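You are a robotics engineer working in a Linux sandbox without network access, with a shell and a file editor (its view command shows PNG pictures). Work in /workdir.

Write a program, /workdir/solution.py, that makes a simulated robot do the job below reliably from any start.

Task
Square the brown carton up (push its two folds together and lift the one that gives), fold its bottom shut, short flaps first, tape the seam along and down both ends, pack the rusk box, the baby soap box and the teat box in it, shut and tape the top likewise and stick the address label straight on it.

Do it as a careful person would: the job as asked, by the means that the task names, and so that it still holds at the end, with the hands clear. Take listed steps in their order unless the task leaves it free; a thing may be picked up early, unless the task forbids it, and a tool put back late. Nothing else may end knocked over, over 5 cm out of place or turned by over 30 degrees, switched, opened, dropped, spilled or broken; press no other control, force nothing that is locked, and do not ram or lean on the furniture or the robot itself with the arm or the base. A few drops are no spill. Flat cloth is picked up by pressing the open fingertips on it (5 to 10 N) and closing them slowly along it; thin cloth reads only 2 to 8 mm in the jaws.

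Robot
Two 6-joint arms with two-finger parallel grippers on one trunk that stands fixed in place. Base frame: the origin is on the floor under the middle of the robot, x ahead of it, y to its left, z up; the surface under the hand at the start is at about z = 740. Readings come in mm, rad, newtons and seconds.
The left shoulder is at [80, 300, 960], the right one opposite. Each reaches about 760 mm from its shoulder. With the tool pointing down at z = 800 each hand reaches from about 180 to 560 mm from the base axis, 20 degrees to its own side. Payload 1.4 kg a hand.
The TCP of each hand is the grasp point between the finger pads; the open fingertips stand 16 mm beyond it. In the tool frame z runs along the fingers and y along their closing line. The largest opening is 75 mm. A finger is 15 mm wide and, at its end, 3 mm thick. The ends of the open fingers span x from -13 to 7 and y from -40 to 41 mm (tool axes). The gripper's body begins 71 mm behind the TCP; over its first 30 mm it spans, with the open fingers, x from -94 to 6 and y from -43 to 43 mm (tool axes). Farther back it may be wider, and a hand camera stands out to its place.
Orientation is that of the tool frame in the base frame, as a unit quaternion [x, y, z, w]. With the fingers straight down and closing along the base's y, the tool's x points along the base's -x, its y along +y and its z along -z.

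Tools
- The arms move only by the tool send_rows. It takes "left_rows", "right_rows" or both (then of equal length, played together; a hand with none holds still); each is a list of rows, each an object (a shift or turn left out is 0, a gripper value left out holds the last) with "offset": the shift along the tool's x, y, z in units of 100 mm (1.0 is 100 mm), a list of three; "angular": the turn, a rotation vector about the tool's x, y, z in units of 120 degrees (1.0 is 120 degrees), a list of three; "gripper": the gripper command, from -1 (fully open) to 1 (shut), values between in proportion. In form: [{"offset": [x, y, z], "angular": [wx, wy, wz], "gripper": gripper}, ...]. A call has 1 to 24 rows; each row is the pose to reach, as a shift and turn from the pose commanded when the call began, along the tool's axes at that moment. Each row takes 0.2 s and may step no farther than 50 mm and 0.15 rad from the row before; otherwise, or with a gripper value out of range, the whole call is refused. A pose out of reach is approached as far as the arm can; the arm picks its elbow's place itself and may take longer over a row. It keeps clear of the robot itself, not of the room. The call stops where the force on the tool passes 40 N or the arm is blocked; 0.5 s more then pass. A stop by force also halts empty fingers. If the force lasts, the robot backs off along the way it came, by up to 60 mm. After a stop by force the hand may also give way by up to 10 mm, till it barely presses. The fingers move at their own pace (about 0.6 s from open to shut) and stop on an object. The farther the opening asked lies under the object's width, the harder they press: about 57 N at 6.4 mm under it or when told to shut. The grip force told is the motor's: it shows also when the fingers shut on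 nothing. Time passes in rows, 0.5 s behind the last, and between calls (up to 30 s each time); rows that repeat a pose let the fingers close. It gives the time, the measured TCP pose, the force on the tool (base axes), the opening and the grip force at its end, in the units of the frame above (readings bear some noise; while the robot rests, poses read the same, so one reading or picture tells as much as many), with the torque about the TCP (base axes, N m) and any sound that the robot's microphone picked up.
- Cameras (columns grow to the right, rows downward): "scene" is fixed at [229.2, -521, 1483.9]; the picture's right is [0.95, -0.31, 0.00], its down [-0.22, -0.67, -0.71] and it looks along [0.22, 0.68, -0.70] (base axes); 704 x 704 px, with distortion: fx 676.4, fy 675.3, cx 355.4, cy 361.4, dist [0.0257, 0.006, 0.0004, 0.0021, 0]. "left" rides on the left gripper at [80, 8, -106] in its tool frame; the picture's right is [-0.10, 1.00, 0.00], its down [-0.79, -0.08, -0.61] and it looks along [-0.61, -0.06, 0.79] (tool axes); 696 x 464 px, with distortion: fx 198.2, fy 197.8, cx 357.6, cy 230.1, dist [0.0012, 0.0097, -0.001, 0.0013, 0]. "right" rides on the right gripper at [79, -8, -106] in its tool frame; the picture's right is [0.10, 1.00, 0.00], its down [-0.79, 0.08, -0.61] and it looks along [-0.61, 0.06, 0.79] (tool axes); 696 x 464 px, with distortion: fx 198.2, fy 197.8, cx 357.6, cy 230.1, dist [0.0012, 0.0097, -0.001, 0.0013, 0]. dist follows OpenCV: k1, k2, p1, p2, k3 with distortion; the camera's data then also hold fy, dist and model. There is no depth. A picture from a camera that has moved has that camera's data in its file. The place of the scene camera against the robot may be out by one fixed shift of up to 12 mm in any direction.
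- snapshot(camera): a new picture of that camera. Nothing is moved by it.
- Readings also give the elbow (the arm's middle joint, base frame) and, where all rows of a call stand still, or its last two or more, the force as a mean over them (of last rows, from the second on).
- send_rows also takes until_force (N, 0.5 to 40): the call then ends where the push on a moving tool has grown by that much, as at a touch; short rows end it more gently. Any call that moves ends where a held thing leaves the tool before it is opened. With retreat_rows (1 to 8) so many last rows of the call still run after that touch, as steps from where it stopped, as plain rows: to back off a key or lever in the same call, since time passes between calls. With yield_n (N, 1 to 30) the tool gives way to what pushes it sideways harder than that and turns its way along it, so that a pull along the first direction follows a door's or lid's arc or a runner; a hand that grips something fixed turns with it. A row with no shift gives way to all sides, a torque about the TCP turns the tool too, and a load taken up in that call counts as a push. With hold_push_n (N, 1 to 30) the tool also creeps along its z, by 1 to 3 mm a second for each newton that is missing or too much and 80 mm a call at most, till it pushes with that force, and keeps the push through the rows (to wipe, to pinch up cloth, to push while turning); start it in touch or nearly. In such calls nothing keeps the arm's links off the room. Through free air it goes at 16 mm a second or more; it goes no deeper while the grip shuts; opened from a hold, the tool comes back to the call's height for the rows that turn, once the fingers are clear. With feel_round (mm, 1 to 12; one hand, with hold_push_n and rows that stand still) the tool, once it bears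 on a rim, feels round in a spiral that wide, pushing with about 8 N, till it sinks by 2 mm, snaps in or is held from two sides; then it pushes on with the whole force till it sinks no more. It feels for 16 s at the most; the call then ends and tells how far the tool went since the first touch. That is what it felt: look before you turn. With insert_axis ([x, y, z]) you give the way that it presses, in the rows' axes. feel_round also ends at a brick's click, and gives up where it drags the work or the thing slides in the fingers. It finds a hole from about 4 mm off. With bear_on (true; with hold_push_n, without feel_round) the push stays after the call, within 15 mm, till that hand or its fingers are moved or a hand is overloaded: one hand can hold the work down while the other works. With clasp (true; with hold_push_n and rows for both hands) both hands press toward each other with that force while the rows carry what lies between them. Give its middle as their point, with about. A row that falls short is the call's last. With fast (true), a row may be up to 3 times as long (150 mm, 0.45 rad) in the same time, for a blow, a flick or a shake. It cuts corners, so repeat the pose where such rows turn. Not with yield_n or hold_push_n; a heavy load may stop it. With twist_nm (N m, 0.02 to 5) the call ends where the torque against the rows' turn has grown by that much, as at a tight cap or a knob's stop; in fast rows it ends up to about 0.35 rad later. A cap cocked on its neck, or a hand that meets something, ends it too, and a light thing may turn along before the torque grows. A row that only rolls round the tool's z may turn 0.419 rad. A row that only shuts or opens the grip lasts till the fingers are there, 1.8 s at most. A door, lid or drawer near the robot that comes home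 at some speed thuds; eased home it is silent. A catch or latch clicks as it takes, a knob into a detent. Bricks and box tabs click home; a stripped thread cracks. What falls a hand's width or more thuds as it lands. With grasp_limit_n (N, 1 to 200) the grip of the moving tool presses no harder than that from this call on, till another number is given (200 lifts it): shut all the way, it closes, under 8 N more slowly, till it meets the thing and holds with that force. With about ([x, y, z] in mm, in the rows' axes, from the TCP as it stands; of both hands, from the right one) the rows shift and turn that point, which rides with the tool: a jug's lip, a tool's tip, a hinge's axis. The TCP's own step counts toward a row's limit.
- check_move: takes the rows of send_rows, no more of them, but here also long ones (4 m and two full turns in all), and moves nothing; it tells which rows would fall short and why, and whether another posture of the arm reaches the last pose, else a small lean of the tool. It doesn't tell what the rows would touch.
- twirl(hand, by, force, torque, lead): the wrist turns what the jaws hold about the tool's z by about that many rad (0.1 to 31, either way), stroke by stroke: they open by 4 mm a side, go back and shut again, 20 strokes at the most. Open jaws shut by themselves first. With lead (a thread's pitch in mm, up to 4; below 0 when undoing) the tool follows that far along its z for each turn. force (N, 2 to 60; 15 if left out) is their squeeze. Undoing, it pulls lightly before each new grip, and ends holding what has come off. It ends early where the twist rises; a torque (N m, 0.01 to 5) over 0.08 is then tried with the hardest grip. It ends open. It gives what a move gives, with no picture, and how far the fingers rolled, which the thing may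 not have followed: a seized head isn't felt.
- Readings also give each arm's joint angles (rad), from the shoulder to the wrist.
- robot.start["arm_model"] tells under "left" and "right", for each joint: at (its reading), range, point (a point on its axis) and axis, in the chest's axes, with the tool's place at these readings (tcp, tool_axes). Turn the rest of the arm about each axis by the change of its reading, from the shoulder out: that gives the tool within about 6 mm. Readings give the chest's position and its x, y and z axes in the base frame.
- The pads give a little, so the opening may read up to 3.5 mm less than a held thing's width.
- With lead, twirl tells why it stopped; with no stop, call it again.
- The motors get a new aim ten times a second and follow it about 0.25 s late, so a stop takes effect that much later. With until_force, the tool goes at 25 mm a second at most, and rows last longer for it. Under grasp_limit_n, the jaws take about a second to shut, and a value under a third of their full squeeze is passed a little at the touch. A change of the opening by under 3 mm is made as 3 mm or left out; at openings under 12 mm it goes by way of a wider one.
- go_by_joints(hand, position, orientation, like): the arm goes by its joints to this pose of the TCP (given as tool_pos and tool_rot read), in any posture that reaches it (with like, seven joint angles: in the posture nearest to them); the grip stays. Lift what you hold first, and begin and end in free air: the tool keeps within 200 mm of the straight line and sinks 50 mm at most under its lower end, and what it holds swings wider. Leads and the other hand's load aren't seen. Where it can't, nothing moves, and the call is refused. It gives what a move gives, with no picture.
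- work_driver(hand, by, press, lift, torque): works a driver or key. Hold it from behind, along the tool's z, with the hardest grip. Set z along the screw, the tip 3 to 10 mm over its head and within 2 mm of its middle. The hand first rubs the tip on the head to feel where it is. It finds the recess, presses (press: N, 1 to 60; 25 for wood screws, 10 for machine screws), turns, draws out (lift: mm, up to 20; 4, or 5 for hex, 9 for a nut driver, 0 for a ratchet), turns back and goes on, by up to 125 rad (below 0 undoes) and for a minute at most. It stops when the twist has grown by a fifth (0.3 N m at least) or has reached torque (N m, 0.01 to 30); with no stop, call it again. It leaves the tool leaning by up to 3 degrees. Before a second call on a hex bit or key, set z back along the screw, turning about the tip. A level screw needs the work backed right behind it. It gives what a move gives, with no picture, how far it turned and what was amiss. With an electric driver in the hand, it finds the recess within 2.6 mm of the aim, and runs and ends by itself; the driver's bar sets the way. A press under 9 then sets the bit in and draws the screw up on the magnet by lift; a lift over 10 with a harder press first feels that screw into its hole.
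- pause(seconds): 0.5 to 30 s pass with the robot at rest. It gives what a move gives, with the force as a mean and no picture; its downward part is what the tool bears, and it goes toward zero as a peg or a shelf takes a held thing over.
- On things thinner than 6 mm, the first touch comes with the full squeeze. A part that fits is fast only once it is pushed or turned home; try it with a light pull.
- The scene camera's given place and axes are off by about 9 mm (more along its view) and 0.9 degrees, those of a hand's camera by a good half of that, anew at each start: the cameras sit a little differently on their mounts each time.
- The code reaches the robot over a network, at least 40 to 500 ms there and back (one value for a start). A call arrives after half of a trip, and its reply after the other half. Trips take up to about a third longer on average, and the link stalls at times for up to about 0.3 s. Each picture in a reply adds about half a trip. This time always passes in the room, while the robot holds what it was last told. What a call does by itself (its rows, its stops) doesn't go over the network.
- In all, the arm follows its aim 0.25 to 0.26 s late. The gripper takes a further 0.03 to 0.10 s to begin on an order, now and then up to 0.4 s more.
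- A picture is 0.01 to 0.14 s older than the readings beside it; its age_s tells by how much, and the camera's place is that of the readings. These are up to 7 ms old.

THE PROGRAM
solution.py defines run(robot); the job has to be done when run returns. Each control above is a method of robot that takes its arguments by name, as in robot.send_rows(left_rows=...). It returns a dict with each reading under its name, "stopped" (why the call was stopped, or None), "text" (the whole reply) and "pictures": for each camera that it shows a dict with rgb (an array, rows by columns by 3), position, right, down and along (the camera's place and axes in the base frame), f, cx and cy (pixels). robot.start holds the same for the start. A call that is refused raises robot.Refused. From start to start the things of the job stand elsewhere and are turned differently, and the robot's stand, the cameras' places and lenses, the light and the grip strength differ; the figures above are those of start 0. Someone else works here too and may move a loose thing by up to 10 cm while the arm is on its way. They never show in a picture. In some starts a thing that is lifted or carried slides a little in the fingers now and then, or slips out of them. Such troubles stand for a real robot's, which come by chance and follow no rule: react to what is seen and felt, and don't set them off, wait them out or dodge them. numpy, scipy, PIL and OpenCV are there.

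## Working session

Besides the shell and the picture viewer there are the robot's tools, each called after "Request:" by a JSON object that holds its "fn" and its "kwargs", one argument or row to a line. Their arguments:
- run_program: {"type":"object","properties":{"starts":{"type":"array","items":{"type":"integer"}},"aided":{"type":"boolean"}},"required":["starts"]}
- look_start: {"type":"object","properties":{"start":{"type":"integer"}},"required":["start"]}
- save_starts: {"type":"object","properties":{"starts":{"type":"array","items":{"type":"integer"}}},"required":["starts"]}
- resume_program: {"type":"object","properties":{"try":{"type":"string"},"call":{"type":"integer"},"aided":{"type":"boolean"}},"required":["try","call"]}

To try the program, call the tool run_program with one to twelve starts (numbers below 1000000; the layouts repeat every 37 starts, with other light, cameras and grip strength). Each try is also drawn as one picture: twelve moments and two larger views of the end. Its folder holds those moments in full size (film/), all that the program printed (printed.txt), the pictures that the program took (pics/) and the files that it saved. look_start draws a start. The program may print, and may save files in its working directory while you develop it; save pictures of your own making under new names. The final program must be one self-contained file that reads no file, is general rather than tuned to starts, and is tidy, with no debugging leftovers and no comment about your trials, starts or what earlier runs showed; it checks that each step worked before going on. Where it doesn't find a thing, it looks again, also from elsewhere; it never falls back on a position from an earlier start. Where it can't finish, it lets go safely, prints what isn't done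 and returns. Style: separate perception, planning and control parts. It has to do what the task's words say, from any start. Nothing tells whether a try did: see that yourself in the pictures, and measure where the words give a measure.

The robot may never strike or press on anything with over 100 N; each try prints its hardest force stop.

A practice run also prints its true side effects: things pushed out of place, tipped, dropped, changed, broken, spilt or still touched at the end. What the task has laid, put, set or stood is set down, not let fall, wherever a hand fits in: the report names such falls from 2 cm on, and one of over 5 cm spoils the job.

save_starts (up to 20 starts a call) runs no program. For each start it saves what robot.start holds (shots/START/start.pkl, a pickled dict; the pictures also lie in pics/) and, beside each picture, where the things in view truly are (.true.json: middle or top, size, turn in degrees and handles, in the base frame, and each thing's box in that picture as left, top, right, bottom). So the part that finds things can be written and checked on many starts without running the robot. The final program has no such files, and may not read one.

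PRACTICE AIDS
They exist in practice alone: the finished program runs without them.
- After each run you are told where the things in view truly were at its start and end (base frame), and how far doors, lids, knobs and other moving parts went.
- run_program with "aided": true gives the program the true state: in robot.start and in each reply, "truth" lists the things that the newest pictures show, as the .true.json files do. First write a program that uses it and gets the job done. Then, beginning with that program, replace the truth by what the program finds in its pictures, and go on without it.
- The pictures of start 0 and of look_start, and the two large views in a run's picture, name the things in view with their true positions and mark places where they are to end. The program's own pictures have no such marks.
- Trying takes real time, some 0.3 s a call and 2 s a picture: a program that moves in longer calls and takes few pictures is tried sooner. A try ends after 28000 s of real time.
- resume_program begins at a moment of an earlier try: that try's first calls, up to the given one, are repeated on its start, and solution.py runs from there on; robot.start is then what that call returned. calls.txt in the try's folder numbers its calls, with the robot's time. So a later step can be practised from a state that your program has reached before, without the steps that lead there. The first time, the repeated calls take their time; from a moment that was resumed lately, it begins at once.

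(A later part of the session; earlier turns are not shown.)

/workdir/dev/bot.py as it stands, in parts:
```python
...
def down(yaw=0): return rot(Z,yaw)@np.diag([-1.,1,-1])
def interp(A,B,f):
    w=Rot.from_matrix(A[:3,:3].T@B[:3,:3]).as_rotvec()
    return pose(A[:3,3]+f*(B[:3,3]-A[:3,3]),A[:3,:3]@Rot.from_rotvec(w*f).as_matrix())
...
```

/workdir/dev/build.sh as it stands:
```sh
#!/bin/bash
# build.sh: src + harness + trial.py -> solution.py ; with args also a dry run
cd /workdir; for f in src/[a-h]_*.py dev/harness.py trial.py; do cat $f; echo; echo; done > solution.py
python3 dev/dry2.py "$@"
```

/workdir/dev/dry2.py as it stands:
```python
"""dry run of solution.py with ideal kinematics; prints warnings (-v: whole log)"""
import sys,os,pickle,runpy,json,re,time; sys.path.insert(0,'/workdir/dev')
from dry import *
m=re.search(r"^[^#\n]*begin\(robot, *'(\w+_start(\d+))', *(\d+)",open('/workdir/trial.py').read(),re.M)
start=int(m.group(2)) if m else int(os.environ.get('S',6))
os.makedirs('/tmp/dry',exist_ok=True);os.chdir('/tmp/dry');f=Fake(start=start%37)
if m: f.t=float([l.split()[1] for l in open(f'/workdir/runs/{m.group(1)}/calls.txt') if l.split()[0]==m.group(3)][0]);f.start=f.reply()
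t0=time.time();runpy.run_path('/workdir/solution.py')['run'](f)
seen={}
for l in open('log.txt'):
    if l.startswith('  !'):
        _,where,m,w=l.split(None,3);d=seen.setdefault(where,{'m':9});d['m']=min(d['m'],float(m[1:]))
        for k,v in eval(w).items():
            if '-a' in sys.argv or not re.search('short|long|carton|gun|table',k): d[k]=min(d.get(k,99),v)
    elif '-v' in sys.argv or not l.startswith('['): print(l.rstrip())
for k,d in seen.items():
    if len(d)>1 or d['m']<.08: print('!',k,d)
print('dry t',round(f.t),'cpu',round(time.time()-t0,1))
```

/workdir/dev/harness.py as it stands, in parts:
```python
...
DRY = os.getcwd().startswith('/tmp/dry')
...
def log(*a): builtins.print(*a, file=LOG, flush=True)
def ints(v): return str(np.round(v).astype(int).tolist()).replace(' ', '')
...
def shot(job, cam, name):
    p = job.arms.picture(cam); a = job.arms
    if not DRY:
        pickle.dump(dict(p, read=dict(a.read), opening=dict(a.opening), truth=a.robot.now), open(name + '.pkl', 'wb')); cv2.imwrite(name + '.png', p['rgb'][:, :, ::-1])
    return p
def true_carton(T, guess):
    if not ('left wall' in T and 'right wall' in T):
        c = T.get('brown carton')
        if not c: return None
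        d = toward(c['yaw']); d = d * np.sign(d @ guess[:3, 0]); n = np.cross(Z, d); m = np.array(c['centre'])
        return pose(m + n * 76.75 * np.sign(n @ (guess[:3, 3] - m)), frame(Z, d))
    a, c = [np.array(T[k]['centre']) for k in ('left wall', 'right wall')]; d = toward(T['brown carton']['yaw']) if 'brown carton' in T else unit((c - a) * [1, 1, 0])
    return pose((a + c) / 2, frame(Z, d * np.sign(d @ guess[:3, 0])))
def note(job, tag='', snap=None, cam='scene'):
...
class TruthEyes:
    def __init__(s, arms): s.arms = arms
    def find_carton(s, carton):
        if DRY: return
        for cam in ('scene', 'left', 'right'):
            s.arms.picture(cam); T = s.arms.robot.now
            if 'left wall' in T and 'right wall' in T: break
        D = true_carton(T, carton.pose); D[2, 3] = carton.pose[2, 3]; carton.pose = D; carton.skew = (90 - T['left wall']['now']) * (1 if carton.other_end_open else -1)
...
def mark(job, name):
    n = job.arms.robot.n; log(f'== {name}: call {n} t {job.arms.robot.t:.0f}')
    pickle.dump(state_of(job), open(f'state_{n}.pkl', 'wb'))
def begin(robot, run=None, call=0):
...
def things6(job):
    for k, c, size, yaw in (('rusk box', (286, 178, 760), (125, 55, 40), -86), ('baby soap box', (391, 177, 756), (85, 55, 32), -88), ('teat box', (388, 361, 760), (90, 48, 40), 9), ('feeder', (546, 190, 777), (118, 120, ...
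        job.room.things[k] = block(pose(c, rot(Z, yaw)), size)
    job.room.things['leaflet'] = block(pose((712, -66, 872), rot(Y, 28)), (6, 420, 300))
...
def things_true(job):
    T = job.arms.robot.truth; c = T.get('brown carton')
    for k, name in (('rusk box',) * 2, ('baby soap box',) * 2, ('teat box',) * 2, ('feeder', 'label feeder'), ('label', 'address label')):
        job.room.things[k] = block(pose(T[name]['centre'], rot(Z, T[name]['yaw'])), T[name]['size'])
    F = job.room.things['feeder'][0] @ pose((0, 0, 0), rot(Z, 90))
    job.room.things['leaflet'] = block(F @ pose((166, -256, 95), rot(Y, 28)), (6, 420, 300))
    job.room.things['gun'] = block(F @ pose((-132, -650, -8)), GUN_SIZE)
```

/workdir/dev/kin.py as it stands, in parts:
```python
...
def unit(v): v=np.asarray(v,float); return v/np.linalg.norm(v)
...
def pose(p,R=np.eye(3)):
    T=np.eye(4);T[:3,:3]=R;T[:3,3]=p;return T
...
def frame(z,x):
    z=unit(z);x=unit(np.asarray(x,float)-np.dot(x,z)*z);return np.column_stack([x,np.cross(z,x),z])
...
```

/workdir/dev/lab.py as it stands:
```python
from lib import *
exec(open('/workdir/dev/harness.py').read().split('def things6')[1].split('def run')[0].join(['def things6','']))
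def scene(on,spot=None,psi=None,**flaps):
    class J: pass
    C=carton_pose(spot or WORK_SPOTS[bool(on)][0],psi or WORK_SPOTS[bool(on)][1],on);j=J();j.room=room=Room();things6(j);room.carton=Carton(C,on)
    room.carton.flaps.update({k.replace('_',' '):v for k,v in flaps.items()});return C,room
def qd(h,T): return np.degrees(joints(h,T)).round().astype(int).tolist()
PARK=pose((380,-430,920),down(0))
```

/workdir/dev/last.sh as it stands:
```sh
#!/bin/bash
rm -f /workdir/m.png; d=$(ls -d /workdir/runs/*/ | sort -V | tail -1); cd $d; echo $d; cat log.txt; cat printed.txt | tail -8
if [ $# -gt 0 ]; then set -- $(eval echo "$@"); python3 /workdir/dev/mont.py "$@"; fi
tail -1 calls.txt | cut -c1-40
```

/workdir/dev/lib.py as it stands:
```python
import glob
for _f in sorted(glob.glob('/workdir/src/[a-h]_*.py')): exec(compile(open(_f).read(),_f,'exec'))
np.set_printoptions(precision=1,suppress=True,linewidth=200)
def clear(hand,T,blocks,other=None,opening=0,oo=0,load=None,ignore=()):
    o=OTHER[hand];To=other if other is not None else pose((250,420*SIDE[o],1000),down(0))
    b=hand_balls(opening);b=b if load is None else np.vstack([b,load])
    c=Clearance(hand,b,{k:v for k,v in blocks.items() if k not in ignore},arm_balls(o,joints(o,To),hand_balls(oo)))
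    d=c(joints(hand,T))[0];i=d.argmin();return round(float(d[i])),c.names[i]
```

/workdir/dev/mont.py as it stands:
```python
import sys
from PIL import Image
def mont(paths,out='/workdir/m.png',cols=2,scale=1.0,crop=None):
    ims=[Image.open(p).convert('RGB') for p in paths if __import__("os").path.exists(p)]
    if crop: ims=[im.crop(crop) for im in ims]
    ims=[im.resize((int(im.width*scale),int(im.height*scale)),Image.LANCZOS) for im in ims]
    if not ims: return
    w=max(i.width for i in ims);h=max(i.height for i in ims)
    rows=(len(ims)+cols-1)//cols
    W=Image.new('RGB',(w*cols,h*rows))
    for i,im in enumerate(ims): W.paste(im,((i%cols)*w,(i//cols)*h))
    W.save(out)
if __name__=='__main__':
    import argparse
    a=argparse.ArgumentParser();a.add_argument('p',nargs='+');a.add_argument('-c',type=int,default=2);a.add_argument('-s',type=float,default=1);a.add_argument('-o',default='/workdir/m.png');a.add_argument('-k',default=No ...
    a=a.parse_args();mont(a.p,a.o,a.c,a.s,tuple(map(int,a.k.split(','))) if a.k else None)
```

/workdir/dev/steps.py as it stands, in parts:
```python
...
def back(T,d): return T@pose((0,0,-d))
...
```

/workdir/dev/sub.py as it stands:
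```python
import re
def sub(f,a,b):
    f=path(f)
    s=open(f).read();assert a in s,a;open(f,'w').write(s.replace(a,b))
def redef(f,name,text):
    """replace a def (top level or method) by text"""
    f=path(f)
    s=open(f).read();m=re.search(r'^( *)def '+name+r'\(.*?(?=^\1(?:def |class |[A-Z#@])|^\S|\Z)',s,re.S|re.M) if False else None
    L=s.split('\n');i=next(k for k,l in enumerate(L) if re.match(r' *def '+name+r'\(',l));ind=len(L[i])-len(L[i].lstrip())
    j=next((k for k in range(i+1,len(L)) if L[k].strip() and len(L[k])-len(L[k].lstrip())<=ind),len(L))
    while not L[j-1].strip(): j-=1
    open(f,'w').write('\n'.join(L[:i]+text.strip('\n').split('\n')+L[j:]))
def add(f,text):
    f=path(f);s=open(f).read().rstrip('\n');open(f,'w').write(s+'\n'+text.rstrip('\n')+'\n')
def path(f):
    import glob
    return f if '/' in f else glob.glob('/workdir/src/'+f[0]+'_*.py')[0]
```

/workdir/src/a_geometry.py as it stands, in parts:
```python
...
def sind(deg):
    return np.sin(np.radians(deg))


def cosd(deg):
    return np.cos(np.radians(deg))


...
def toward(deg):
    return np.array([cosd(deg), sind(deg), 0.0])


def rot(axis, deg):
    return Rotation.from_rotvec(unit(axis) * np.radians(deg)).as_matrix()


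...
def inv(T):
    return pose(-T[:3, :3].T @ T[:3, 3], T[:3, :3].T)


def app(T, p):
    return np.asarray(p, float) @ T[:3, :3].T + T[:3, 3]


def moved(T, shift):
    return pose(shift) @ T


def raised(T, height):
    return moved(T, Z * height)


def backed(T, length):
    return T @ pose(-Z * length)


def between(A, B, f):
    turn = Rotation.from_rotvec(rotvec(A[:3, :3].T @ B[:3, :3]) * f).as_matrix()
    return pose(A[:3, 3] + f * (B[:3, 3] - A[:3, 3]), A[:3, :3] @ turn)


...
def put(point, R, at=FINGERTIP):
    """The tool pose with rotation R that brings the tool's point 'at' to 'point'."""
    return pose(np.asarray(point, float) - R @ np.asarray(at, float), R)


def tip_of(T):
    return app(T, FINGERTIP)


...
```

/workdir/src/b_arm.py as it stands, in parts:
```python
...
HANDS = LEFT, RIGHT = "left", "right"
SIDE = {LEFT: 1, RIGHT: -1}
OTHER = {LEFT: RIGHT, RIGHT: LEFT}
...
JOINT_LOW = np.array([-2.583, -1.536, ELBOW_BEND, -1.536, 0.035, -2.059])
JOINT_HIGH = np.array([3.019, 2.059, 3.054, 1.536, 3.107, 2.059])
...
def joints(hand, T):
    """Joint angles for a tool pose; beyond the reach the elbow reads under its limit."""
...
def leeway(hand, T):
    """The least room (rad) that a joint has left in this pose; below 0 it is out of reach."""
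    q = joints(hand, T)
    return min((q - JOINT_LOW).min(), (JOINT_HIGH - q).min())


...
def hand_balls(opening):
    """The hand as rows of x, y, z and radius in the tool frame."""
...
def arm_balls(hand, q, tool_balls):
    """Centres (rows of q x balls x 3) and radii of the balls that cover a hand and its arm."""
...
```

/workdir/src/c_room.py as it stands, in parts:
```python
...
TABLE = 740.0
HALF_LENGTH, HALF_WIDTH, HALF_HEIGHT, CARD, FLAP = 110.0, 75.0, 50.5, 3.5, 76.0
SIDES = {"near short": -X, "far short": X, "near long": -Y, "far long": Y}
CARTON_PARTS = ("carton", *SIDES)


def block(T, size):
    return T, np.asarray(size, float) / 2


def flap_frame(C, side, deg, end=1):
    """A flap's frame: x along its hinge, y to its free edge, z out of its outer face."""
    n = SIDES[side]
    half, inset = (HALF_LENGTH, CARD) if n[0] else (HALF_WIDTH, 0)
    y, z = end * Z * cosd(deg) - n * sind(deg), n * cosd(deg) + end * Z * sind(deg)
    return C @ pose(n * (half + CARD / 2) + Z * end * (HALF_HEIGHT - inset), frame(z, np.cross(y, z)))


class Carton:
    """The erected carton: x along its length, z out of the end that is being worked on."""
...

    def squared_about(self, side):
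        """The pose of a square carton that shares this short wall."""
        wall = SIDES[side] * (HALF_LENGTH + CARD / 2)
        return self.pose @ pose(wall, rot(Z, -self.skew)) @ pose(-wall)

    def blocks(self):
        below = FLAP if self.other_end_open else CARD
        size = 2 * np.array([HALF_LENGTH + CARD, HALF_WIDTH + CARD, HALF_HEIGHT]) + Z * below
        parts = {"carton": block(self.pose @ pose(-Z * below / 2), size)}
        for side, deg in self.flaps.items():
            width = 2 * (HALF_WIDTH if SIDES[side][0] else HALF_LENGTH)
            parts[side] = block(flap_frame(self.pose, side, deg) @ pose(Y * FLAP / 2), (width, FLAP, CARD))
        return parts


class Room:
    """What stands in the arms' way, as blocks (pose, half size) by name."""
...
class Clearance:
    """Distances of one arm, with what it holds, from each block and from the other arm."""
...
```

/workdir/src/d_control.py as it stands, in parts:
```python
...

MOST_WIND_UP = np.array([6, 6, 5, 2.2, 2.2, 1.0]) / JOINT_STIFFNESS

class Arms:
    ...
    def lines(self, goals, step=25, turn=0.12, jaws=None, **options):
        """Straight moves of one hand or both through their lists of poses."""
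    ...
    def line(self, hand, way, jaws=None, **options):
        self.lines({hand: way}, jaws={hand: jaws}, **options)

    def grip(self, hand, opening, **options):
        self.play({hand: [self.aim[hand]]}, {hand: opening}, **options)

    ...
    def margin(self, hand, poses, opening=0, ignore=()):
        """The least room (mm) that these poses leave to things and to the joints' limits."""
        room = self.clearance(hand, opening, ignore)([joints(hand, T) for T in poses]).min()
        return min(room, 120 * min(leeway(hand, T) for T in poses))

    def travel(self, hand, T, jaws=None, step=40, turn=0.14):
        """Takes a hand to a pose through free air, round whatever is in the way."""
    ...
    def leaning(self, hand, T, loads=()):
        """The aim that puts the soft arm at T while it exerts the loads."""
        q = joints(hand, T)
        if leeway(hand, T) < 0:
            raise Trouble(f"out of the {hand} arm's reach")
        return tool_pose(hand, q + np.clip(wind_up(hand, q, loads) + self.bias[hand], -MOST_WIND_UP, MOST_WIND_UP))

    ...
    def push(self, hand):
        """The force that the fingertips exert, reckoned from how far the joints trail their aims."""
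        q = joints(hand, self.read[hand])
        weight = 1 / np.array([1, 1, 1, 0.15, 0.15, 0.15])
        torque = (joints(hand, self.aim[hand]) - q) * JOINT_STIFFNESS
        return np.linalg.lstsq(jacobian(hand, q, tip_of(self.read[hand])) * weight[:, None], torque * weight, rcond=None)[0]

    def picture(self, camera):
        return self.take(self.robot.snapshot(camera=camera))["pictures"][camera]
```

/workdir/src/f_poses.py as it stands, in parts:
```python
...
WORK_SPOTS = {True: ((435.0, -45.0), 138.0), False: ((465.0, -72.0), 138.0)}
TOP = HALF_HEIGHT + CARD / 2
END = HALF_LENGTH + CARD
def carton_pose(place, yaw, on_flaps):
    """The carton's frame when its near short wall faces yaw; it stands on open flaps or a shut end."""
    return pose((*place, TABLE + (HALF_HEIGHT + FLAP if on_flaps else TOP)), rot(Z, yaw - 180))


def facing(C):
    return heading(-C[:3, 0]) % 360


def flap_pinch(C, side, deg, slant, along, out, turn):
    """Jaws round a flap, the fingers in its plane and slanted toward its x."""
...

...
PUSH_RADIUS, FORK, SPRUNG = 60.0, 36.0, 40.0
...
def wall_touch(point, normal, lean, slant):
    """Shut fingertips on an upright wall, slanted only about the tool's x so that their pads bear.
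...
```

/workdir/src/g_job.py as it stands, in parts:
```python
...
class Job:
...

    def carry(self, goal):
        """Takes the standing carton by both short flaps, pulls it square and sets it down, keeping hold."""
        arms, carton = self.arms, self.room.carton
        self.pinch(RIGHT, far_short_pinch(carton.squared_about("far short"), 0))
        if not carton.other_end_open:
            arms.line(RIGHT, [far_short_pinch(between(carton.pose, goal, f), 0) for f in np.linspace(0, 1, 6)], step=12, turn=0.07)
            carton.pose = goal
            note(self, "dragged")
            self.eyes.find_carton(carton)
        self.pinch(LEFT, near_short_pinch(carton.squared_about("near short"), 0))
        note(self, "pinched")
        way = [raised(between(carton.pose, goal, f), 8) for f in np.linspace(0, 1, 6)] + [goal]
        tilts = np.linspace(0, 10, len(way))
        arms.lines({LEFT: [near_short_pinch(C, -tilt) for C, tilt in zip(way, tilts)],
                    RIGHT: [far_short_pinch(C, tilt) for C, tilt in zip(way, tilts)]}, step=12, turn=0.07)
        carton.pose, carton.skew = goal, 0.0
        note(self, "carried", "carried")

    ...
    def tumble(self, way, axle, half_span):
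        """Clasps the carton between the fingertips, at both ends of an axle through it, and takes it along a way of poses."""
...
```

Request:
{"fn": "run_program", "kwargs": {
  "starts": [11],
  "aided": true
}}

```text
start 11: the program ran to its end; ended at 89 s after 53 calls; force stops 0; side effects: carton is still touched; picture: runs/072_start11/film.png
truly, at the start (base frame, mm): brown carton middle [486.0, -45.0, 742.0], turned -90.0 degrees; rusk box middle [396.0, 170.0, 760.0], turned -90.0 degrees; brown carton inside top [441.0, -45.0, 818.0], turned -90.0 degrees; baby soap box middle [491.0, 170.0, 756.0], turned -90.0 degrees; teat box middle [442.0, 297.0, 760.0], turned -95.0 degrees; address label middle [620.0, 190.0, 815.0], turned -90.0 degrees; brown carton left bottom flap middle [401.0, -10.0, 748.0], turned to 0.0 degrees (shut 90.0, open 0.0); brown carton front bottom flap middle [397.0, -45.0, 742.0], turned to 0.0 degrees (shut 90.0, open 0.0); brown carton back bottom flap middle [397.0, -195.0, 751.0], turned to 0.0 degrees (shut 90.0, open 0.0); brown carton left wall middle [486.0, -10.0, 748.0], turned to 2.0 degrees (shut 90.0, open 0.0); brown carton right bottom flap middle [401.0, -230.0, 744.0], turned to -0.0 degrees (shut 90.0, open 0.0); brown carton back wall middle [486.0, -195.0, 751.0], turned to 178.0 degrees (shut 90.0, open 0.0); brown carton right wall middle [486.0, -230.0, 744.0], turned to 2.0 degrees (shut 90.0, open 0.0); brown carton left top flap middle [571.0, -10.0, 748.0], turned to 0.0 degrees (shut 90.0, open 0.0); brown carton front top flap middle [575.0, -45.0, 742.0], turned to 0.0 degrees (shut 90.0, open 0.0); label feeder middle [646.0, 190.0, 777.0], turned -90.0 degrees
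truly, at the end (base frame, mm): brown carton middle [489.0, -31.0, 742.0], turned -88.0 degrees; rusk box middle [396.0, 170.0, 760.0], turned -90.0 degrees; brown carton inside top [445.0, -33.0, 818.0], turned -88.0 degrees; baby soap box middle [491.0, 170.0, 756.0], turned -90.0 degrees; teat box middle [442.0, 297.0, 760.0], turned -95.0 degrees; address label middle [620.0, 190.0, 815.0], turned -90.0 degrees; brown carton left wall middle [488.0, 4.0, 754.0], turned to 6.4 degrees (shut 90.0, open 0.0); brown carton left bottom flap middle [403.0, 1.0, 754.0], turned to 0.0 degrees (shut 90.0, open 0.0); brown carton right bottom flap middle [412.0, -219.0, 750.0], turned to -0.0 degrees (shut 90.0, open 0.0); brown carton right wall middle [497.0, -216.0, 750.0], turned to 6.4 degrees (shut 90.0, open 0.0); brown carton front bottom flap middle [400.0, -35.0, 742.0], turned to 0.0 degrees (shut 90.0, open 0.0); brown carton left top flap middle [573.0, 8.0, 754.0], turned to 0.0 degrees (shut 90.0, open 0.0); brown carton back wall middle [495.0, -180.0, 762.0], turned to 173.6 degrees (shut 90.0, open 0.0); brown carton back bottom flap middle [407.0, -184.0, 762.0], turned to 0.0 degrees (shut 90.0, open 0.0); brown carton right top flap middle [582.0, -212.0, 750.0], turned to -0.0 degrees (shut 90.0, open 0.0); brown carton front top flap middle [578.0, -28.0, 742.0], turned to 0.0 degrees (shut 90.0, open 0.0)
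truly, parts that move: brown carton left bottom flap turns from 90 (shut) to 0 (open) degrees: 0 at the start, 0 to 0 on the way, 0 at the end; brown carton front bottom flap turns from 90 (shut) to 0 (open) degrees: 0 at the start, 0 to 0 on the way, 0 at the end; brown carton back bottom flap turns from 90 (shut) to 0 (open) degrees: 0 at the start, 0 to 0 on the way, 0 at the end; brown carton left wall turns from 90 (shut) to 0 (open) degrees: 2 at the start, 2 to 31.6 on the way, 6.4 at the end; brown carton right bottom flap turns from 90 (shut) to 0 (open) degrees: -0 at the start, -0 to -0 on the way, -0 at the end; brown carton back wall turns from 90 (shut) to 0 (open) degrees: 178 at the start, 148.4 to 178 on the way, 173.6 at the end; brown carton right wall turns from 90 (shut) to 0 (open) degrees: 2 at the start, 2 to 31.6 on the way, 6.4 at the end; brown carton left top flap turns from 90 (shut) to 0 (open) degrees: 0 at the start, 0 to 0 on the way, 0 at the end
```

```bash
cd /workdir; dev/last.sh | cut -c1-200
```

```text
/workdir/runs/072_start11/
--- 30 750 40 0.0
push [72,741]F[-8,-6] [-292,751]F[12,-1] w2 t0
15 [72,741]F[-8,-6] [-291,763]F[11,3] w6 t0
40 [72,741]F[-8,-6] [-288,788]F[11,3] w13 t1
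65 [72,741]F[-8,-6] [-284,813]F[11,3] w15 t4
90 [72,741]F[-8,-6] [-269,841]F[8,2] w32 t3
back [74,741]F[-3,-2] [-320,752]F[1,-1] w4 t0
--- 30 746 40 9.0
push [73,741]F[-8,-6] [-290,745]F[10,2] w4 t0
15 [73,741]F[-8,-6] [-289,760]F[10,3] w9 t0
40 [73,741]F[-8,-6] [-284,785]F[9,3] w19 t0
back [75,741]F[-3,-3] [-321,747]F[0,1] w6 t0
--- 15 746 45 11.0
push [72,741]F[-9,-6] [-291,747]F[12,1] w6 t0
15 [72,741]F[-9,-6] [-289,762]F[12,2] w11 t0
40 [72,741]F[-9,-6] [-283,786]F[10,3] w21 t0
back [75,741]F[-3,-2] [-321,749]F[1,-1] w7 t0
--- 0 745 45 11.0
push [72,741]F[-9,-6] [-294,749]F[12,-2] w8 t0
15 [72,741]F[-9,-6] [-292,762]F[13,1] w13 t0
40 [72,741]F[-9,-6] [-285,786]F[11,0] w23 t0
back [75,741]F[-3,-2] [-319,745]F[0,3] w6 t0
--- 15 746 65 10.0
push [73,740]F[-11,-8] [-287,749]F[18,1] w8 t0
15 [73,740]F[-11,-8] [-285,764]F[17,0] w13 t0
40 [73,740]F[-11,-8] [-278,790]F[16,0] w24 t0
back [76,741]F[-4,-3] [-319,748]F[0,0] w8 t0
--- -10 746 55 13.0
push [75,740]F[-11,-8] [-291,753]F[15,-3] w10 t0
15 [75,740]F[-11,-8] [-290,765]F[16,0] w14 t0
40 [75,740]F[-11,-8] [-283,788]F[14,0] w24 t0
back [78,741]F[-4,-3] [-320,747]F[1,2] w6 t0
53 89.2 s send_rows
```

```bash
cd /workdir; python3 - <<'E'
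import sys; sys.path.insert(0,'/workdir/dev')
from sub import *
redef('c','squared_about','''
    def squared_about(self, side):
        """The pose of a square carton that shares this wall."""
        wall, turn = SIDES[side] * (HALF_LENGTH, HALF_WIDTH, 0), rot(Z, -self.skew)
        return self.pose @ (pose(wall, turn) @ pose(-wall) if "short" in side else pose(turn @ wall - wall))
''')
redef('c','blocks','''
    def blocks(self):
        below = FLAP if self.other_end_open else CARD
        half = HALF_LENGTH + HALF_WIDTH * abs(sind(self.skew)) + CARD, HALF_WIDTH * cosd(self.skew) + CARD, HALF_HEIGHT
        parts = {"carton": block(self.pose @ pose(-Z * below / 2), 2 * np.array(half) + Z * below)}
        for side, deg in self.flaps.items():
            width = 2 * (HALF_WIDTH if SIDES[side][0] else HALF_LENGTH)
            parts[side] = block(flap_frame(self.squared_about(side), side, deg) @ pose(Y * FLAP / 2), (width, FLAP, CARD))
        return parts
''')
sub('f','''def facing(C):''','''def lying_pose(F, deg):
    """The carton on its front wall, opened by deg; F lies under that wall's middle, with x toward the top."""
    return F @ pose((0, -HALF_WIDTH * cosd(deg), CARD + HALF_WIDTH * sind(deg)), frame(-X, -Y))


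def footing(carton):
    """The frame on the table under the lying carton's front wall."""
    return carton.pose @ inv(lying_pose(np.eye(4), 90 - carton.skew))


def fold_stop(F, off, height):
    """The left fingertips beside the fold that stays on the table."""
    return F @ put((-22, HALF_LENGTH + 3 + off, height), rot(X, -20) @ down())


def fold_fork(F, deg, off=0, height=0):
    """The right jaws astride the fold that gives: one pad on its edge, the other tip on top of the carton."""
    point = (-22, 32 - off - HALF_LENGTH - 2 * HALF_WIDTH * cosd(deg), 2 * CARD + 2 * HALF_WIDTH * sind(deg) + height)
    return F @ put(point, rot(X, 22) @ down(), (0, FORK / 2, 16))


def fold_load(F, deg):
    across = np.interp(deg, (10, 30, 50, 70, 90, 110, 135), (14, 8, 5, 3.5, 1, -1, -1))
    return F[:3, :3] @ (0, across, np.interp(deg, (10, 30, 50, 70, 100, 135), (1, 0, -4, -7, -6, -3)))


def roof_pinch(F, x, height, tilt):
    """The right jaws on the far long flap, whose hinge lies at (x, 0, height) of F; tilt is the flap's from upright."""
    C = F @ pose((x - HALF_WIDTH - CARD / 2, 0, height - HALF_HEIGHT), rot(Z, -90))
    return flap_pinch(C, "far long", tilt, 40, -25, 50, -1)


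def facing(C):''')
sub('d','[6, 6, 5, 2.2, 2.2, 1.0]','[7, 7, 5, 2.8, 2.8, 1.0]')
sub('g','''    def carry(self, goal):''','''    def raise_fold(self, F, angles, **pace):
        way = [fold_fork(F, deg) for deg in angles]
        self.arms.line(RIGHT, [self.arms.leaning(RIGHT, T, [(fold_load(F, deg), tip_of(T))]) for deg, T in zip(angles, way)], step=7)
        fold_note(self, F, angles[-1])

    def square_up(self):
        """Pushes the folds together, lifts the right one and bends it on beyond square, since it springs back."""
        arms, carton = self.arms, self.room.carton
        found = footing(carton)
        room_beside = app(inv(found), self.room.things["feeder"][0][:3, 3])[1] - FEEDER_SIZE[1] / 2 - HALF_LENGTH
        F = found @ pose(-Y * np.clip(92 - room_beside, 5, 30))
        arms.travel(RIGHT, fold_fork(F, 2, 12, 50), jaws=FORK)
        arms.travel(LEFT, fold_stop(found, 10, 50), jaws=0)
        arms.line(LEFT, [fold_stop(found, 10, 15), fold_stop(found, 10, -1), fold_stop(F, -6, -1), fold_stop(F, -6, -5)], step=7)
        arms.line(RIGHT, [fold_fork(F, 2, 12, 1), fold_fork(F, 2, 0, 2)], step=7)
        stop = fold_stop(F, 0, 0)
        arms.lines({LEFT: arms.leaning(LEFT, stop, [(F[:3, :3] @ (0, -10, -9), tip_of(stop))]),
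                    RIGHT: arms.leaning(RIGHT, fold_fork(F, 2), [(fold_load(F, 2), tip_of(fold_fork(F, 2)))])}, step=6)
        fold_note(self, F, 2)
        F = F @ pose(Y * (F[:3, 1] @ (tip_of(arms.read[RIGHT]) - tip_of(fold_fork(F, 2))) - 7) * (not DRY))
        self.raise_fold(F, (10, 20))
        self.raise_fold(F, (30, 40, 50))
        self.raise_fold(F, (60, 70))
        arms.line(LEFT, [fold_stop(F, 8, 8), fold_stop(F, 30, 70), fold_stop(F, 170, 170)], step=20)
        self.raise_fold(F, (80, 90))
        self.raise_fold(F, (100, 112, 124, 138))
        self.raise_fold(F, (124, 112, 100, 90))
        arms.line(RIGHT, fold_fork(F, 90, 10, 50), step=12)
        carton.pose, carton.skew = lying_pose(F, 87), 3.0
        fold_note(self, F, 90)

    def stand_on_top(self):
        """Lifts the lying carton by a bottom flap and sets it down on its open top."""
        arms, carton = self.arms, self.room.carton
        F = footing(carton) @ pose(-Y * 2 * HALF_WIDTH * sind(carton.skew))
        x, roof = -HALF_HEIGHT, 1.5 * CARD + 2 * HALF_WIDTH * cosd(carton.skew)
        end, rim = app(inv(F), (*STAND_SPOT, 0))[0] + HALF_WIDTH, 2 * HALF_HEIGHT + FLAP

        def entry(tilt):
            drop = 50 * cosd(tilt)
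            return [moved(roof_pinch(F, x, roof, tilt), F[:3, :3] @ (dx, 0, -drop)) for dx in (-50, -drop * cosd(tilt) / 2)]

        tilt = next((tilt for tilt in (75, 68, 61) if arms.margin(RIGHT, entry(tilt), 44, CARTON_PARTS) > 12), 55)
        arms.travel(RIGHT, entry(tilt)[0], jaws=44)
        arms.line(RIGHT, entry(tilt)[1], step=10)
        arms.line(RIGHT, roof_pinch(F, x, roof, tilt), jaws=0, step=7)
        arms.grip(RIGHT, 0)
        note(self, f"pinched {tilt}")
        way = [(x, rim + 3, tilt - 15), (x, rim + 30, 28), (x + 6, rim + 58, 10), (x + 26, rim + 60, -8),
               (end - 15, rim + 30, -10), (end, rim + 8, -5), (end, rim + 1, 0)]
        for w in way:
            arms.line(RIGHT, roof_pinch(F, *w), step=9, turn=0.08); note(self, str(ints(w)))
        arms.grip(RIGHT, 44)
        arms.line(RIGHT, backed(roof_pinch(F, *way[-1]), 50), step=15)
        carton.pose = F @ pose((end - HALF_WIDTH - CARD / 2, 0, rim - HALF_HEIGHT), rot(Z, -90))
        note(self, "stood")

    def carry(self, goal):''')
sub('f','TOP = HALF_HEIGHT','STAND_SPOT = (400.0, -45.0)\nTOP = HALF_HEIGHT')
sub('c','CARTON_PARTS = ("carton", *SIDES)\n','CARTON_PARTS = ("carton", *SIDES)\nFEEDER_SIZE, LABEL_SIZE = (118, 120, 75), (114, 76, 1)\n')
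H='/workdir/dev/harness.py'
redef(H,'find_carton','''
    def find_carton(s, carton, *a, **k):
        if DRY: return
        T = {}
        for cam in ('scene', 'left', 'right'):
            s.arms.picture(cam); T.update(s.arms.robot.now)
            if 'left wall' in T and 'right wall' in T: break
        D = true_carton(T, carton.pose); carton.skew = (90 - T['left wall']['now']) * (1 if carton.other_end_open else -1)
        if carton.pose[2, 2] > .5: D[2, 3] = carton.pose[2, 3]
        else: D[:3, :3] = D[:3, :3] @ rot(X, 90)
        carton.pose = D
''')
add(H,'''
def fold_note(job, F, tag):
    a = job.arms; T = a.robot.now; c = T.get('brown carton', {}); w = next((abs(T[k]['now'] - o) for k, o in (('left wall', 0), ('right wall', 0), ('back wall', 180)) if k in T), 0)
    log(f'[{a.robot.t:.0f}]', tag, f'L{ints(tip_of(a.read[LEFT]) - tip_of(fold_stop(F, 0, 0)))}F{ints(a.push(LEFT)[1:])}' if tag < 75 else '', f'Re{ints(tip_of(a.read[RIGHT]) - tip_of(fold_fork(F, tag)))}F{ints(a.push(RIGHT)[1:])}', f'w{w:.0f} t{c.get("tilt")}', ints(app(inv(F), c['centre'])) if c else '', c.get('yaw'))
def flat_true(job):
    T = job.arms.robot.truth; c = T.get('brown carton')
    F = pose((*c['centre'][:2], TABLE), rot(Z, c['yaw'] + 90)) if c else pose((T['right wall']['centre'][0], T['right wall']['centre'][1] + 185, TABLE))
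    job.room.carton = Carton(lying_pose(F, 2), True); job.room.carton.skew = 88.0
''')
E
cat > trial.py <<'E'
def trial(robot):
    job = begin(robot); arms = job.arms; things_true(job); flat_true(job)
    job.square_up(); mark(job, 'square')
    job.eyes.find_carton(job.room.carton); log(job.room.carton.skew)
    job.stand_on_top(); mark(job, 'stood'); shot(job, 'scene', 'end')
E
for s in 0 6 11; do S=$s dev/build.sh -a; done
```

```text
Traceback (most recent call last):
  File "/workdir/solution.py", line 1134, in run
  File "/workdir/solution.py", line 1157, in trial
  File "/workdir/solution.py", line 1142, in things_true
KeyError: 'label feeder'

dry t 0 cpu 0.1
== square: call 13 t 40
3.0
Traceback (most recent call last):
  File "/workdir/solution.py", line 1134, in run
  File "/workdir/solution.py", line 1160, in trial
  File "/workdir/solution.py", line 718, in stand_on_top
  File "/workdir/solution.py", line 433, in travel
<run_path>.Trouble: out of the right arm's reach

! square_up:688 {'m': 0.99, 'l:table': -5, 'l:label': 5, 'l:carton': -6}
! square_up:689 {'m': 0.73, 'r:table': 0, 'r:gun': 3, 'r:carton': 2}
! square_up:691 {'m': 0.83, 'l:table': -4, 'l:carton': -6, 'r:table': 3, 'r:carton': -2}
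! raise_fold:677 {'m': 0.71, 'r:carton': 7}
! square_up:698 {'m': 0.46, 'l:table': 6, 'l:carton': -6}
dry t 40 cpu 0.6
== square: call 13 t 39
3.0
Traceback (most recent call last):
  File "/workdir/solution.py", line 1134, in run
  File "/workdir/solution.py", line 1160, in trial
  File "/workdir/solution.py", line 726, in stand_on_top
  File "/workdir/solution.py", line 414, in line
  File "/workdir/solution.py", line 411, in lines
  File "/workdir/solution.py", line 1126, in checked
  File "/workdir/solution.py", line 393, in play
<run_path>.Trouble: out of the right arm's reach

! square_up:688 {'m': 0.69, 'l:table': -5, 'l:label': 5, 'l:carton': -6}
! square_up:689 {'m': 0.49, 'r:table': 0, 'r:gun': 3, 'r:carton': 2}
! square_up:691 {'m': 0.57, 'l:table': -4, 'l:carton': -6, 'r:table': 3, 'r:carton': -3}
! raise_fold:677 {'m': 0.48, 'r:carton': 6}
! square_up:698 {'m': 0.24, 'l:table': 4, 'l:carton': -5}
! stand_on_top:719 {'m': 0.15, 'r:far long': 7}
! stand_on_top:720 {'m': 0.27, 'r:far long': -2}
! stand_on_top:726 {'m': -0.39}
dry t 57 cpu 0.9
```

```bash
cd /workdir/dev; cat > /tmp/t1.py <<'E'
import sys; sys.path.insert(0,'/workdir/dev')
from lab import *
C,room=scene(False);B={k:room.things[k] for k in ('stand','table')}
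def rp(x,y,h,tilt,sl,turn,yaw=0):
    C=pose((x,y,740+h),rot(Z,yaw))@pose((-76.75,0,-50.5),rot(Z,-90));return flap_pinch(C,'far long',tilt,sl,-25,50,turn)
for turn in (-1,1):
  print('turn',turn,qd(RIGHT,rp(339,-56,155,55,40,turn)),qd(RIGHT,rp(400,-56,225,-10,40,turn)))
for y in (-100,-70,30):
 for sl in (40,55,65):
  print(y,sl,'entry',[[round(float(leeway(RIGHT,rp(x-45,y,155-50*cosd(t),t,sl,-1))),1) for t in (85,70,55)] for x in (336,386,436)],'hang',[[round(float(leeway(RIGHT,rp(x,y,h,t,sl,-1))),1) for h,t in ((235,10),(237,-8),(207,-10),(178,0))] for x in (360,440,480)])
E
python3 /tmp/t1.py
```

```text
turn -1 [53, -29, 166, -21, 97, -62] [20, 29, 60, 84, 49, -64]
turn 1 [25, -21, 172, -33, 71, 105] [10, 23, 82, 76, 49, 104]
-100 40 entry [[-2.8, -0.3, -0.1], [-1.6, -0.2, -0.0], [-1.0, -0.1, 0.1]] hang [[0.5, 0.1, 0.2, 0.5], [0.4, -0.2, -0.1, 0.4], [0.3, -0.6, -0.4, 0.3]]
-100 55 entry [[-2.3, -1.0, -0.2], [-1.7, -0.6, -0.1], [-0.9, -0.1, 0.1]] hang [[0.6, 0.2, 0.3, 0.6], [0.5, 0.0, 0.1, 0.5], [0.5, -0.2, -0.1, 0.4]]
-100 65 entry [[-2.4, -1.4, -0.2], [-1.4, -0.5, -0.1], [-0.8, -0.1, 0.1]] hang [[0.4, 0.3, 0.3, 0.4], [0.4, 0.1, 0.2, 0.4], [0.4, -0.1, 0.0, 0.4]]
-70 40 entry [[-1.3, -0.2, -0.0], [-1.1, -0.1, 0.0], [-0.7, -0.0, 0.2]] hang [[0.6, 0.2, 0.2, 0.6], [0.5, -0.1, -0.0, 0.4], [0.4, -0.5, -0.4, 0.3]]
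-70 55 entry [[-2.8, -2.2, -0.2], [-1.4, -0.4, -0.0], [-0.8, -0.0, 0.1]] hang [[0.7, 0.3, 0.4, 0.6], [0.6, 0.1, 0.2, 0.6], [0.6, -0.1, 0.0, 0.5]]
-70 65 entry [[-2.7, -2.7, -0.2], [-1.3, -0.5, -0.1], [-0.7, -0.1, 0.1]] hang [[0.5, 0.4, 0.4, 0.4], [0.5, 0.3, 0.4, 0.4], [0.4, 0.1, 0.2, 0.4]]
30 40 entry [[-0.3, 0.2, 0.3], [-0.3, 0.2, 0.3], [-0.2, 0.3, 0.4]] hang [[0.7, 0.3, 0.4, 0.7], [0.6, -0.2, -0.0, 0.5], [0.4, -0.5, -0.4, 0.4]]
30 55 entry [[-0.6, -0.0, 0.1], [-0.5, 0.0, 0.2], [-0.4, 0.1, 0.3]] hang [[0.9, 0.7, 0.7, 0.8], [0.8, 0.4, 0.5, 0.7], [0.8, 0.1, 0.3, 0.7]]
30 65 entry [[-0.8, -0.3, 0.0], [-0.6, -0.1, 0.2], [-0.4, -0.0, 0.3]] hang [[0.7, 0.5, 0.5, 0.6], [0.6, 0.5, 0.5, 0.5], [0.6, 0.5, 0.5, 0.5]]
```

```bash
cd /workdir/dev; cat >> lab.py <<'E'
def layout(x0,y0):
    class J: pass
    j=J();j.room=room=Room();things6(j)
    for k in room.things:
        if k not in ('table','stand','mast'): room.things[k]=(moved(room.things[k][0],(x0-386,y0+45,0)),room.things[k][1])
    return room
def marg(hand,poses,blocks,opening=0,load=None,other=None):
    b=hand_balls(opening);o=OTHER[hand];b=b if load is None else np.vstack([b,load])
    c=Clearance(hand,b,blocks,arm_balls(o,joints(o,pose((150,700*SIDE[o],1000),down(0)) if other is None else other),hand_balls(0)))
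    q=np.array([joints(hand,T) for T in poses]);d=c(q).min(0)
    J=np.minimum(q-JOINT_LOW,JOINT_HIGH-q);l=120*J.min()
    return (round(float(d.min())),c.names[d.argmin()]) if d.min()<l else (round(float(l)),f'J{J.min(0).argmin()+1}@{J.min(1).argmin()}')
E
cat > /tmp/t1.py <<'E'
import sys,itertools; sys.path.insert(0,'/workdir/dev')
from lab import *
res={}
for x0,y0 in ((386,-45),(386,55),(436,-45),(486,-45),(486,5)):
    room=layout(x0,y0);F=pose((x0,y0-27,740));room.carton=c=Carton(lying_pose(F,90),True)
    B=room.blocks();del B['far long'];B0=room.things
    for hand,sl,al,turn,t0,end in itertools.product(HANDS,(0,20,35,50),(0,30,60),(1,-1),(90,75,60),(440,475)):
        s=-SIDE[hand]
        def rp(x,h,t): return flap_pinch(pose((x-76.75,y0-27,740+h-50.5),rot(Z,-90)),'far long',t,s*sl,-s*al,52,turn)
        x=x0-50.5;T=rp(x,155,t0);d=50*cosd(t0)
        e=[raised(moved(T,-40*unit(T[:3,2]*(1,1,0))),-d),raised(T,-d),T]
        w=[rp(*k) for k in ((x,180,45),(x,207,28),(x+6,230,10),(x+26,230,-8),(end-15,200,-8),(end,178,0))]
        res.setdefault((hand,sl,al,turn,t0,end),[]).append(min(marg(hand,e,B,40),marg(hand,w,B0)))
for t0 in (90,75,60):
  for sel in (slice(0,5),slice(2,5)):
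    for k in sorted((k for k in res if k[4]==t0),key=lambda k:-min(res[k][sel])[0])[:4]: print(k,res[k])
    print()
E
python3 /tmp/t1.py
```

```text
('left', 35, 0, 1, 90, 440) [(-33, 'J4@0'), (-97, 'J4@0'), (-37, 'J4@3'), (-80, 'J4@3'), (-66, 'J4@3')]
('left', 35, 0, 1, 90, 475) [(-55, 'J4@4'), (-97, 'J4@0'), (-55, 'J4@4'), (-80, 'J4@3'), (-66, 'J4@3')]
('right', 20, 0, -1, 90, 440) [(-86, 'J4@0'), (-75, 'J4@4'), (-81, 'J4@0'), (-97, 'J4@3'), (-111, 'J4@3')]
('right', 20, 0, -1, 90, 475) [(-86, 'J4@0'), (-104, 'J4@4'), (-81, 'J4@0'), (-97, 'J4@3'), (-111, 'J4@3')]

('left', 50, 0, -1, 90, 440) [(-75, 'J4@0'), (-153, 'J4@0'), (-55, 'J4@0'), (-35, 'J4@0'), (-50, 'J4@0')]
('left', 50, 0, -1, 90, 475) [(-75, 'J4@0'), (-153, 'J4@0'), (-55, 'J4@0'), (-35, 'J4@0'), (-50, 'J4@0')]
('left', 50, 0, 1, 90, 440) [(-57, 'J4@0'), (-150, 'J4@0'), (-49, 'J4@0'), (-37, 'J4@0'), (-59, 'J4@0')]
('left', 50, 0, 1, 90, 475) [(-57, 'J4@0'), (-150, 'J4@0'), (-49, 'J4@0'), (-37, 'J4@0'), (-59, 'J4@0')]

('right', 35, 0, -1, 75, 440) [(-18, 'J3@0'), (-2, 'J4@4'), (-17, 'J4@0'), (-54, 'J4@3'), (-58, 'J4@3')]
('right', 35, 0, -1, 75, 475) [(-18, 'J3@0'), (-41, 'J4@4'), (-18, 'J4@4'), (-54, 'J4@3'), (-58, 'J4@3')]
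('left', 50, 0, 1, 75, 440) [(4, 'J4@0'), (-61, 'J4@0'), (7, 'J4@0'), (-14, 'J3@3'), (1, 'J4@0')]
('left', 50, 0, 1, 75, 475) [(4, 'J4@0'), (-61, 'J4@0'), (7, 'J4@0'), (-14, 'J3@3'), (1, 'J4@0')]

('left', 50, 30, 1, 75, 440) [(-9, 'J4@0'), (-136, 'J4@0'), (-3, 'J4@0'), (-3, 'J3@3'), (-8, 'J4@0')]
('left', 50, 30, 1, 75, 475) [(-9, 'J4@0'), (-136, 'J4@0'), (-3, 'J4@0'), (-3, 'J3@3'), (-8, 'J4@0')]
('left', 50, 0, 1, 75, 440) [(4, 'J4@0'), (-61, 'J4@0'), (7, 'J4@0'), (-14, 'J3@3'), (1, 'J4@0')]
('left', 50, 0, 1, 75, 475) [(4, 'J4@0'), (-61, 'J4@0'), (7, 'J4@0'), (-14, 'J3@3'), (1, 'J4@0')]

('right', 50, 60, 1, 60, 440) [(-8, 'J3@0'), (-11, 'J3@0'), (-1, 'far short'), (-1, 'far short'), (-1, 'far short')]
('right', 50, 60, 1, 60, 475) [(-8, 'J3@0'), (-11, 'J3@0'), (-1, 'far short'), (-1, 'far short'), (-1, 'far short')]
('left', 50, 0, 1, 60, 440) [(20, 'near short'), (-8, 'J3@0'), (20, 'near short'), (-14, 'J3@3'), (14, 'J4@3')]
('left', 50, 0, 1, 60, 475) [(20, 'near short'), (-8, 'J3@0'), (20, 'near short'), (-14, 'J3@3'), (14, 'J4@3')]

('left', 50, 60, 1, 60, 440) [(8, 'J3@0'), (-23, 'J3@0'), (9, 'near short'), (9, 'near short'), (9, 'near short')]
('left', 50, 60, 1, 60, 475) [(8, 'J3@0'), (-23, 'J3@0'), (9, 'near short'), (9, 'near short'), (9, 'near short')]
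('right', 50, 30, 1, 60, 440) [(-15, 'J3@0'), (-15, 'J6@2'), (3, 'far short'), (3, 'far short'), (3, 'far short')]
('right', 50, 30, 1, 60, 475) [(-15, 'J3@0'), (-15, 'J6@2'), (3, 'far short'), (3, 'far short'), (3, 'far short')]
```

```bash
cd /workdir/dev; cat > /tmp/t1.py <<'E'
import sys,itertools; sys.path.insert(0,'/workdir/dev')
from lab import *
def best(way,axle,hs,B):
    out=[]
    M=[C@inv(way[0]) for C in way]
    for hand in HANDS:
        n=way[0][:3,:3]@unit(hs)*SIDE[hand];p=app(way[0],axle+SIDE[hand]*hs)
        out.append(max(((marg(hand,[moved(T,20*n)]+[m@T for m in M],B),lean,slant) for lean in range(-77,0,7) for slant in (36,45,54) for T in [wall_touch(p,n,lean,slant)])))
    return out
for end,psi in (((385,-45),90),((400,-45),90),((400,-45),100)):
  for x0,y0 in ((386,-45),(386,55),(436,-79),(486,-45),(486,5)):
    room=layout(x0,y0);F=pose((x0,max(y0-27,-85),740));S=lying_pose(F,90);E=carton_pose(end,psi,True)
    way=[S,raised(S,15)]
    for f,h in ((.33,150),(.67,165),(1,142)): W=between(S,E,f);W[2,3]=740+h;way.append(W)
    print(end,psi,x0,y0,best(way+[E],np.zeros(3),-X*END,room.things))
E
python3 /tmp/t1.py
```

```text
(385, -45) 90 386 -45 [((3, 'J4@5'), -56, 54), ((18, 'table'), -63, 36)]
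(385, -45) 90 386 55 [((4, 'rusk box'), -49, 36), ((18, 'table'), -63, 36)]
(385, -45) 90 436 -79 [((4, 'rusk box'), -49, 36), ((18, 'table'), -63, 36)]
(385, -45) 90 486 -45 [((4, 'rusk box'), -49, 36), ((18, 'table'), -63, 36)]
(385, -45) 90 486 5 [((4, 'rusk box'), -49, 36), ((18, 'table'), -63, 36)]
(400, -45) 90 386 -45 [((2, 'label'), -49, 36), ((13, 'J4@5'), -63, 36)]
(400, -45) 90 386 55 [((4, 'rusk box'), -49, 36), ((13, 'J4@5'), -63, 36)]
(400, -45) 90 436 -79 [((4, 'rusk box'), -49, 36), ((15, 'table'), -70, 54)]
(400, -45) 90 486 -45 [((4, 'rusk box'), -49, 36), ((15, 'table'), -70, 54)]
(400, -45) 90 486 5 [((4, 'rusk box'), -49, 36), ((15, 'table'), -70, 54)]
(400, -45) 100 386 -45 [((19, 'J4@5'), -49, 54), ((-12, 'J4@5'), -70, 45)]
(400, -45) 100 386 55 [((24, 'J4@5'), -42, 45), ((-12, 'J4@5'), -70, 45)]
(400, -45) 100 436 -79 [((24, 'baby soap box'), -35, 36), ((-3, 'table'), -77, 45)]
(400, -45) 100 486 -45 [((24, 'J4@5'), -42, 45), ((0, 'table'), -77, 54)]
(400, -45) 100 486 5 [((24, 'J4@5'), -42, 45), ((0, 'table'), -77, 54)]
```

```bash
cd /workdir/dev; python3 - <<'E'
s=open('/tmp/t1.py').read().split('for end,psi')[0]+'''
for end,psi in (((385,-45),92),((385,-45),96)):
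 for ay,az in itertools.product((0,15,30),(0,-25)):
  r=[]
  for x0,y0 in ((386,-45),(386,55),(436,-79),(486,-45),(486,5)):
    room=layout(x0,y0);F=pose((x0,y0-27,740));S=lying_pose(F,90);E=carton_pose(end,psi,True)
    way=[S,raised(S,15)]
    for f,h in ((.33,150),(.67,165),(1,140)): W=between(S,E,f);W[2,3]=740+h;way.append(W)
    r.append(best(way+[E],np.array([0,ay,az]),-X*END,room.things))
  print(end,psi,ay,az,min(x[0] for x in r),min(x[1] for x in r))
'''
exec(s)
E
```

```text
(385, -45) 92 0 0 ((9, 'label'), -49, 45) ((12, 'J4@5'), -63, 36)
(385, -45) 92 0 -25 ((7, 'rusk box'), -56, 54) ((18, 'table'), -63, 36)
(385, -45) 92 15 0 ((14, 'rusk box'), -56, 45) ((9, 'J4@0'), -70, 54)
(385, -45) 92 15 -25 ((7, 'label'), -56, 54) ((19, 'J4@0'), -70, 54)
(385, -45) 92 30 0 ((16, 'J4@5'), -63, 54) ((16, 'J4@5'), -70, 36)
(385, -45) 92 30 -25 ((20, 'label'), -63, 54) ((24, 'J4@5'), -70, 36)
(385, -45) 96 0 0 ((14, 'rusk box'), -49, 45) ((-4, 'J4@5'), -63, 36)
(385, -45) 96 0 -25 ((7, 'rusk box'), -56, 54) ((8, 'J4@0'), -70, 54)
(385, -45) 96 15 0 ((21, 'J4@5'), -56, 54) ((6, 'J4@5'), -70, 36)
(385, -45) 96 15 -25 ((7, 'label'), -56, 54) ((14, 'J4@5'), -70, 45)
(385, -45) 96 30 0 ((21, 'rusk box'), -63, 54) ((-2, 'J4@5'), -70, 36)
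(385, -45) 96 30 -25 ((20, 'label'), -63, 54) ((6, 'J4@5'), -70, 45)
```

```bash
cd /workdir; python3 - <<'E'
import sys,re; sys.path.insert(0,'/workdir/dev')
from sub import *
redef('g','stand_on_top','''
    def stand_on_top(self):
        """Gives the lying carton a quarter turn, so that it stands on its open top."""
        carton = self.room.carton
        start, end = carton.pose, carton_pose(*STAND_SPOT, True)
        way = [start, raised(start, 15)] + [raised(between(start, end, f), lift) for f, lift in ((0.33, 55), (0.67, 55), (1, 14), (1, -1))]
        self.tumble(way, np.array([30 * sind(carton.skew), 30, -25]), -END * X)
        carton.pose = end
''')
redef('f','roof_pinch','')
sub('f','\n\n\n\n\n\n','\n\n\n')
redef('f','fold_load','''
def fold_load(F, deg):
    across = np.interp(deg, (10, 30, 50, 70, 90, 110, 135), (14, 11, 8, 6, 3.5, 1.5, -1))
    return F[:3, :3] @ (0, across, np.interp(deg, (10, 30, 50, 70, 90, 135), (1, 0, -3, -6, -8, -6)))
''')
sub('f','STAND_SPOT = (400.0, -45.0)','STAND_SPOT = (390.0, -45.0), 92.0')
H='/workdir/dev/harness.py'
sub(H,'''    T = job.arms.robot.truth; c = T.get('brown carton')
    for k, name''','''    T = job.arms.robot.truth; l = T['address label']; T.setdefault('label feeder', dict(l, centre=np.add(l['centre'], 26 * toward(l['yaw'] + 90) - 38 * Z), size=(120, 118, 75)))
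    for k, name''')
E
for s in 0 6 11; do S=$s dev/build.sh; done
```

```text
== square: call 13 t 39
3.0
left 20.82977294921875 [ 4.9 -8.1 -3.3]
right 21.121083665913687 [ 5.5  8.1 -2. ]
== stood: call 25 t 62
! square_up:682 {'m': 0.95, 'l:label': 5}
dry t 62 cpu 1.3
== square: call 13 t 40
3.0
left 19.35186767578125 [ 7.2 -5.9 -3.7]
right 21.121083665913687 [ 5.5  8.1 -2. ]
== stood: call 25 t 64
! square_up:682 {'m': 0.99, 'l:label': 5}
dry t 64 cpu 1.4
== square: call 13 t 39
3.0
left 20.82977294921875 [ 4.9 -8.1 -3.3]
right 21.121083665913687 [ 5.5  8.1 -2. ]
== stood: call 25 t 61
! square_up:682 {'m': 0.69, 'l:label': 5}
dry t 61 cpu 1.1
```

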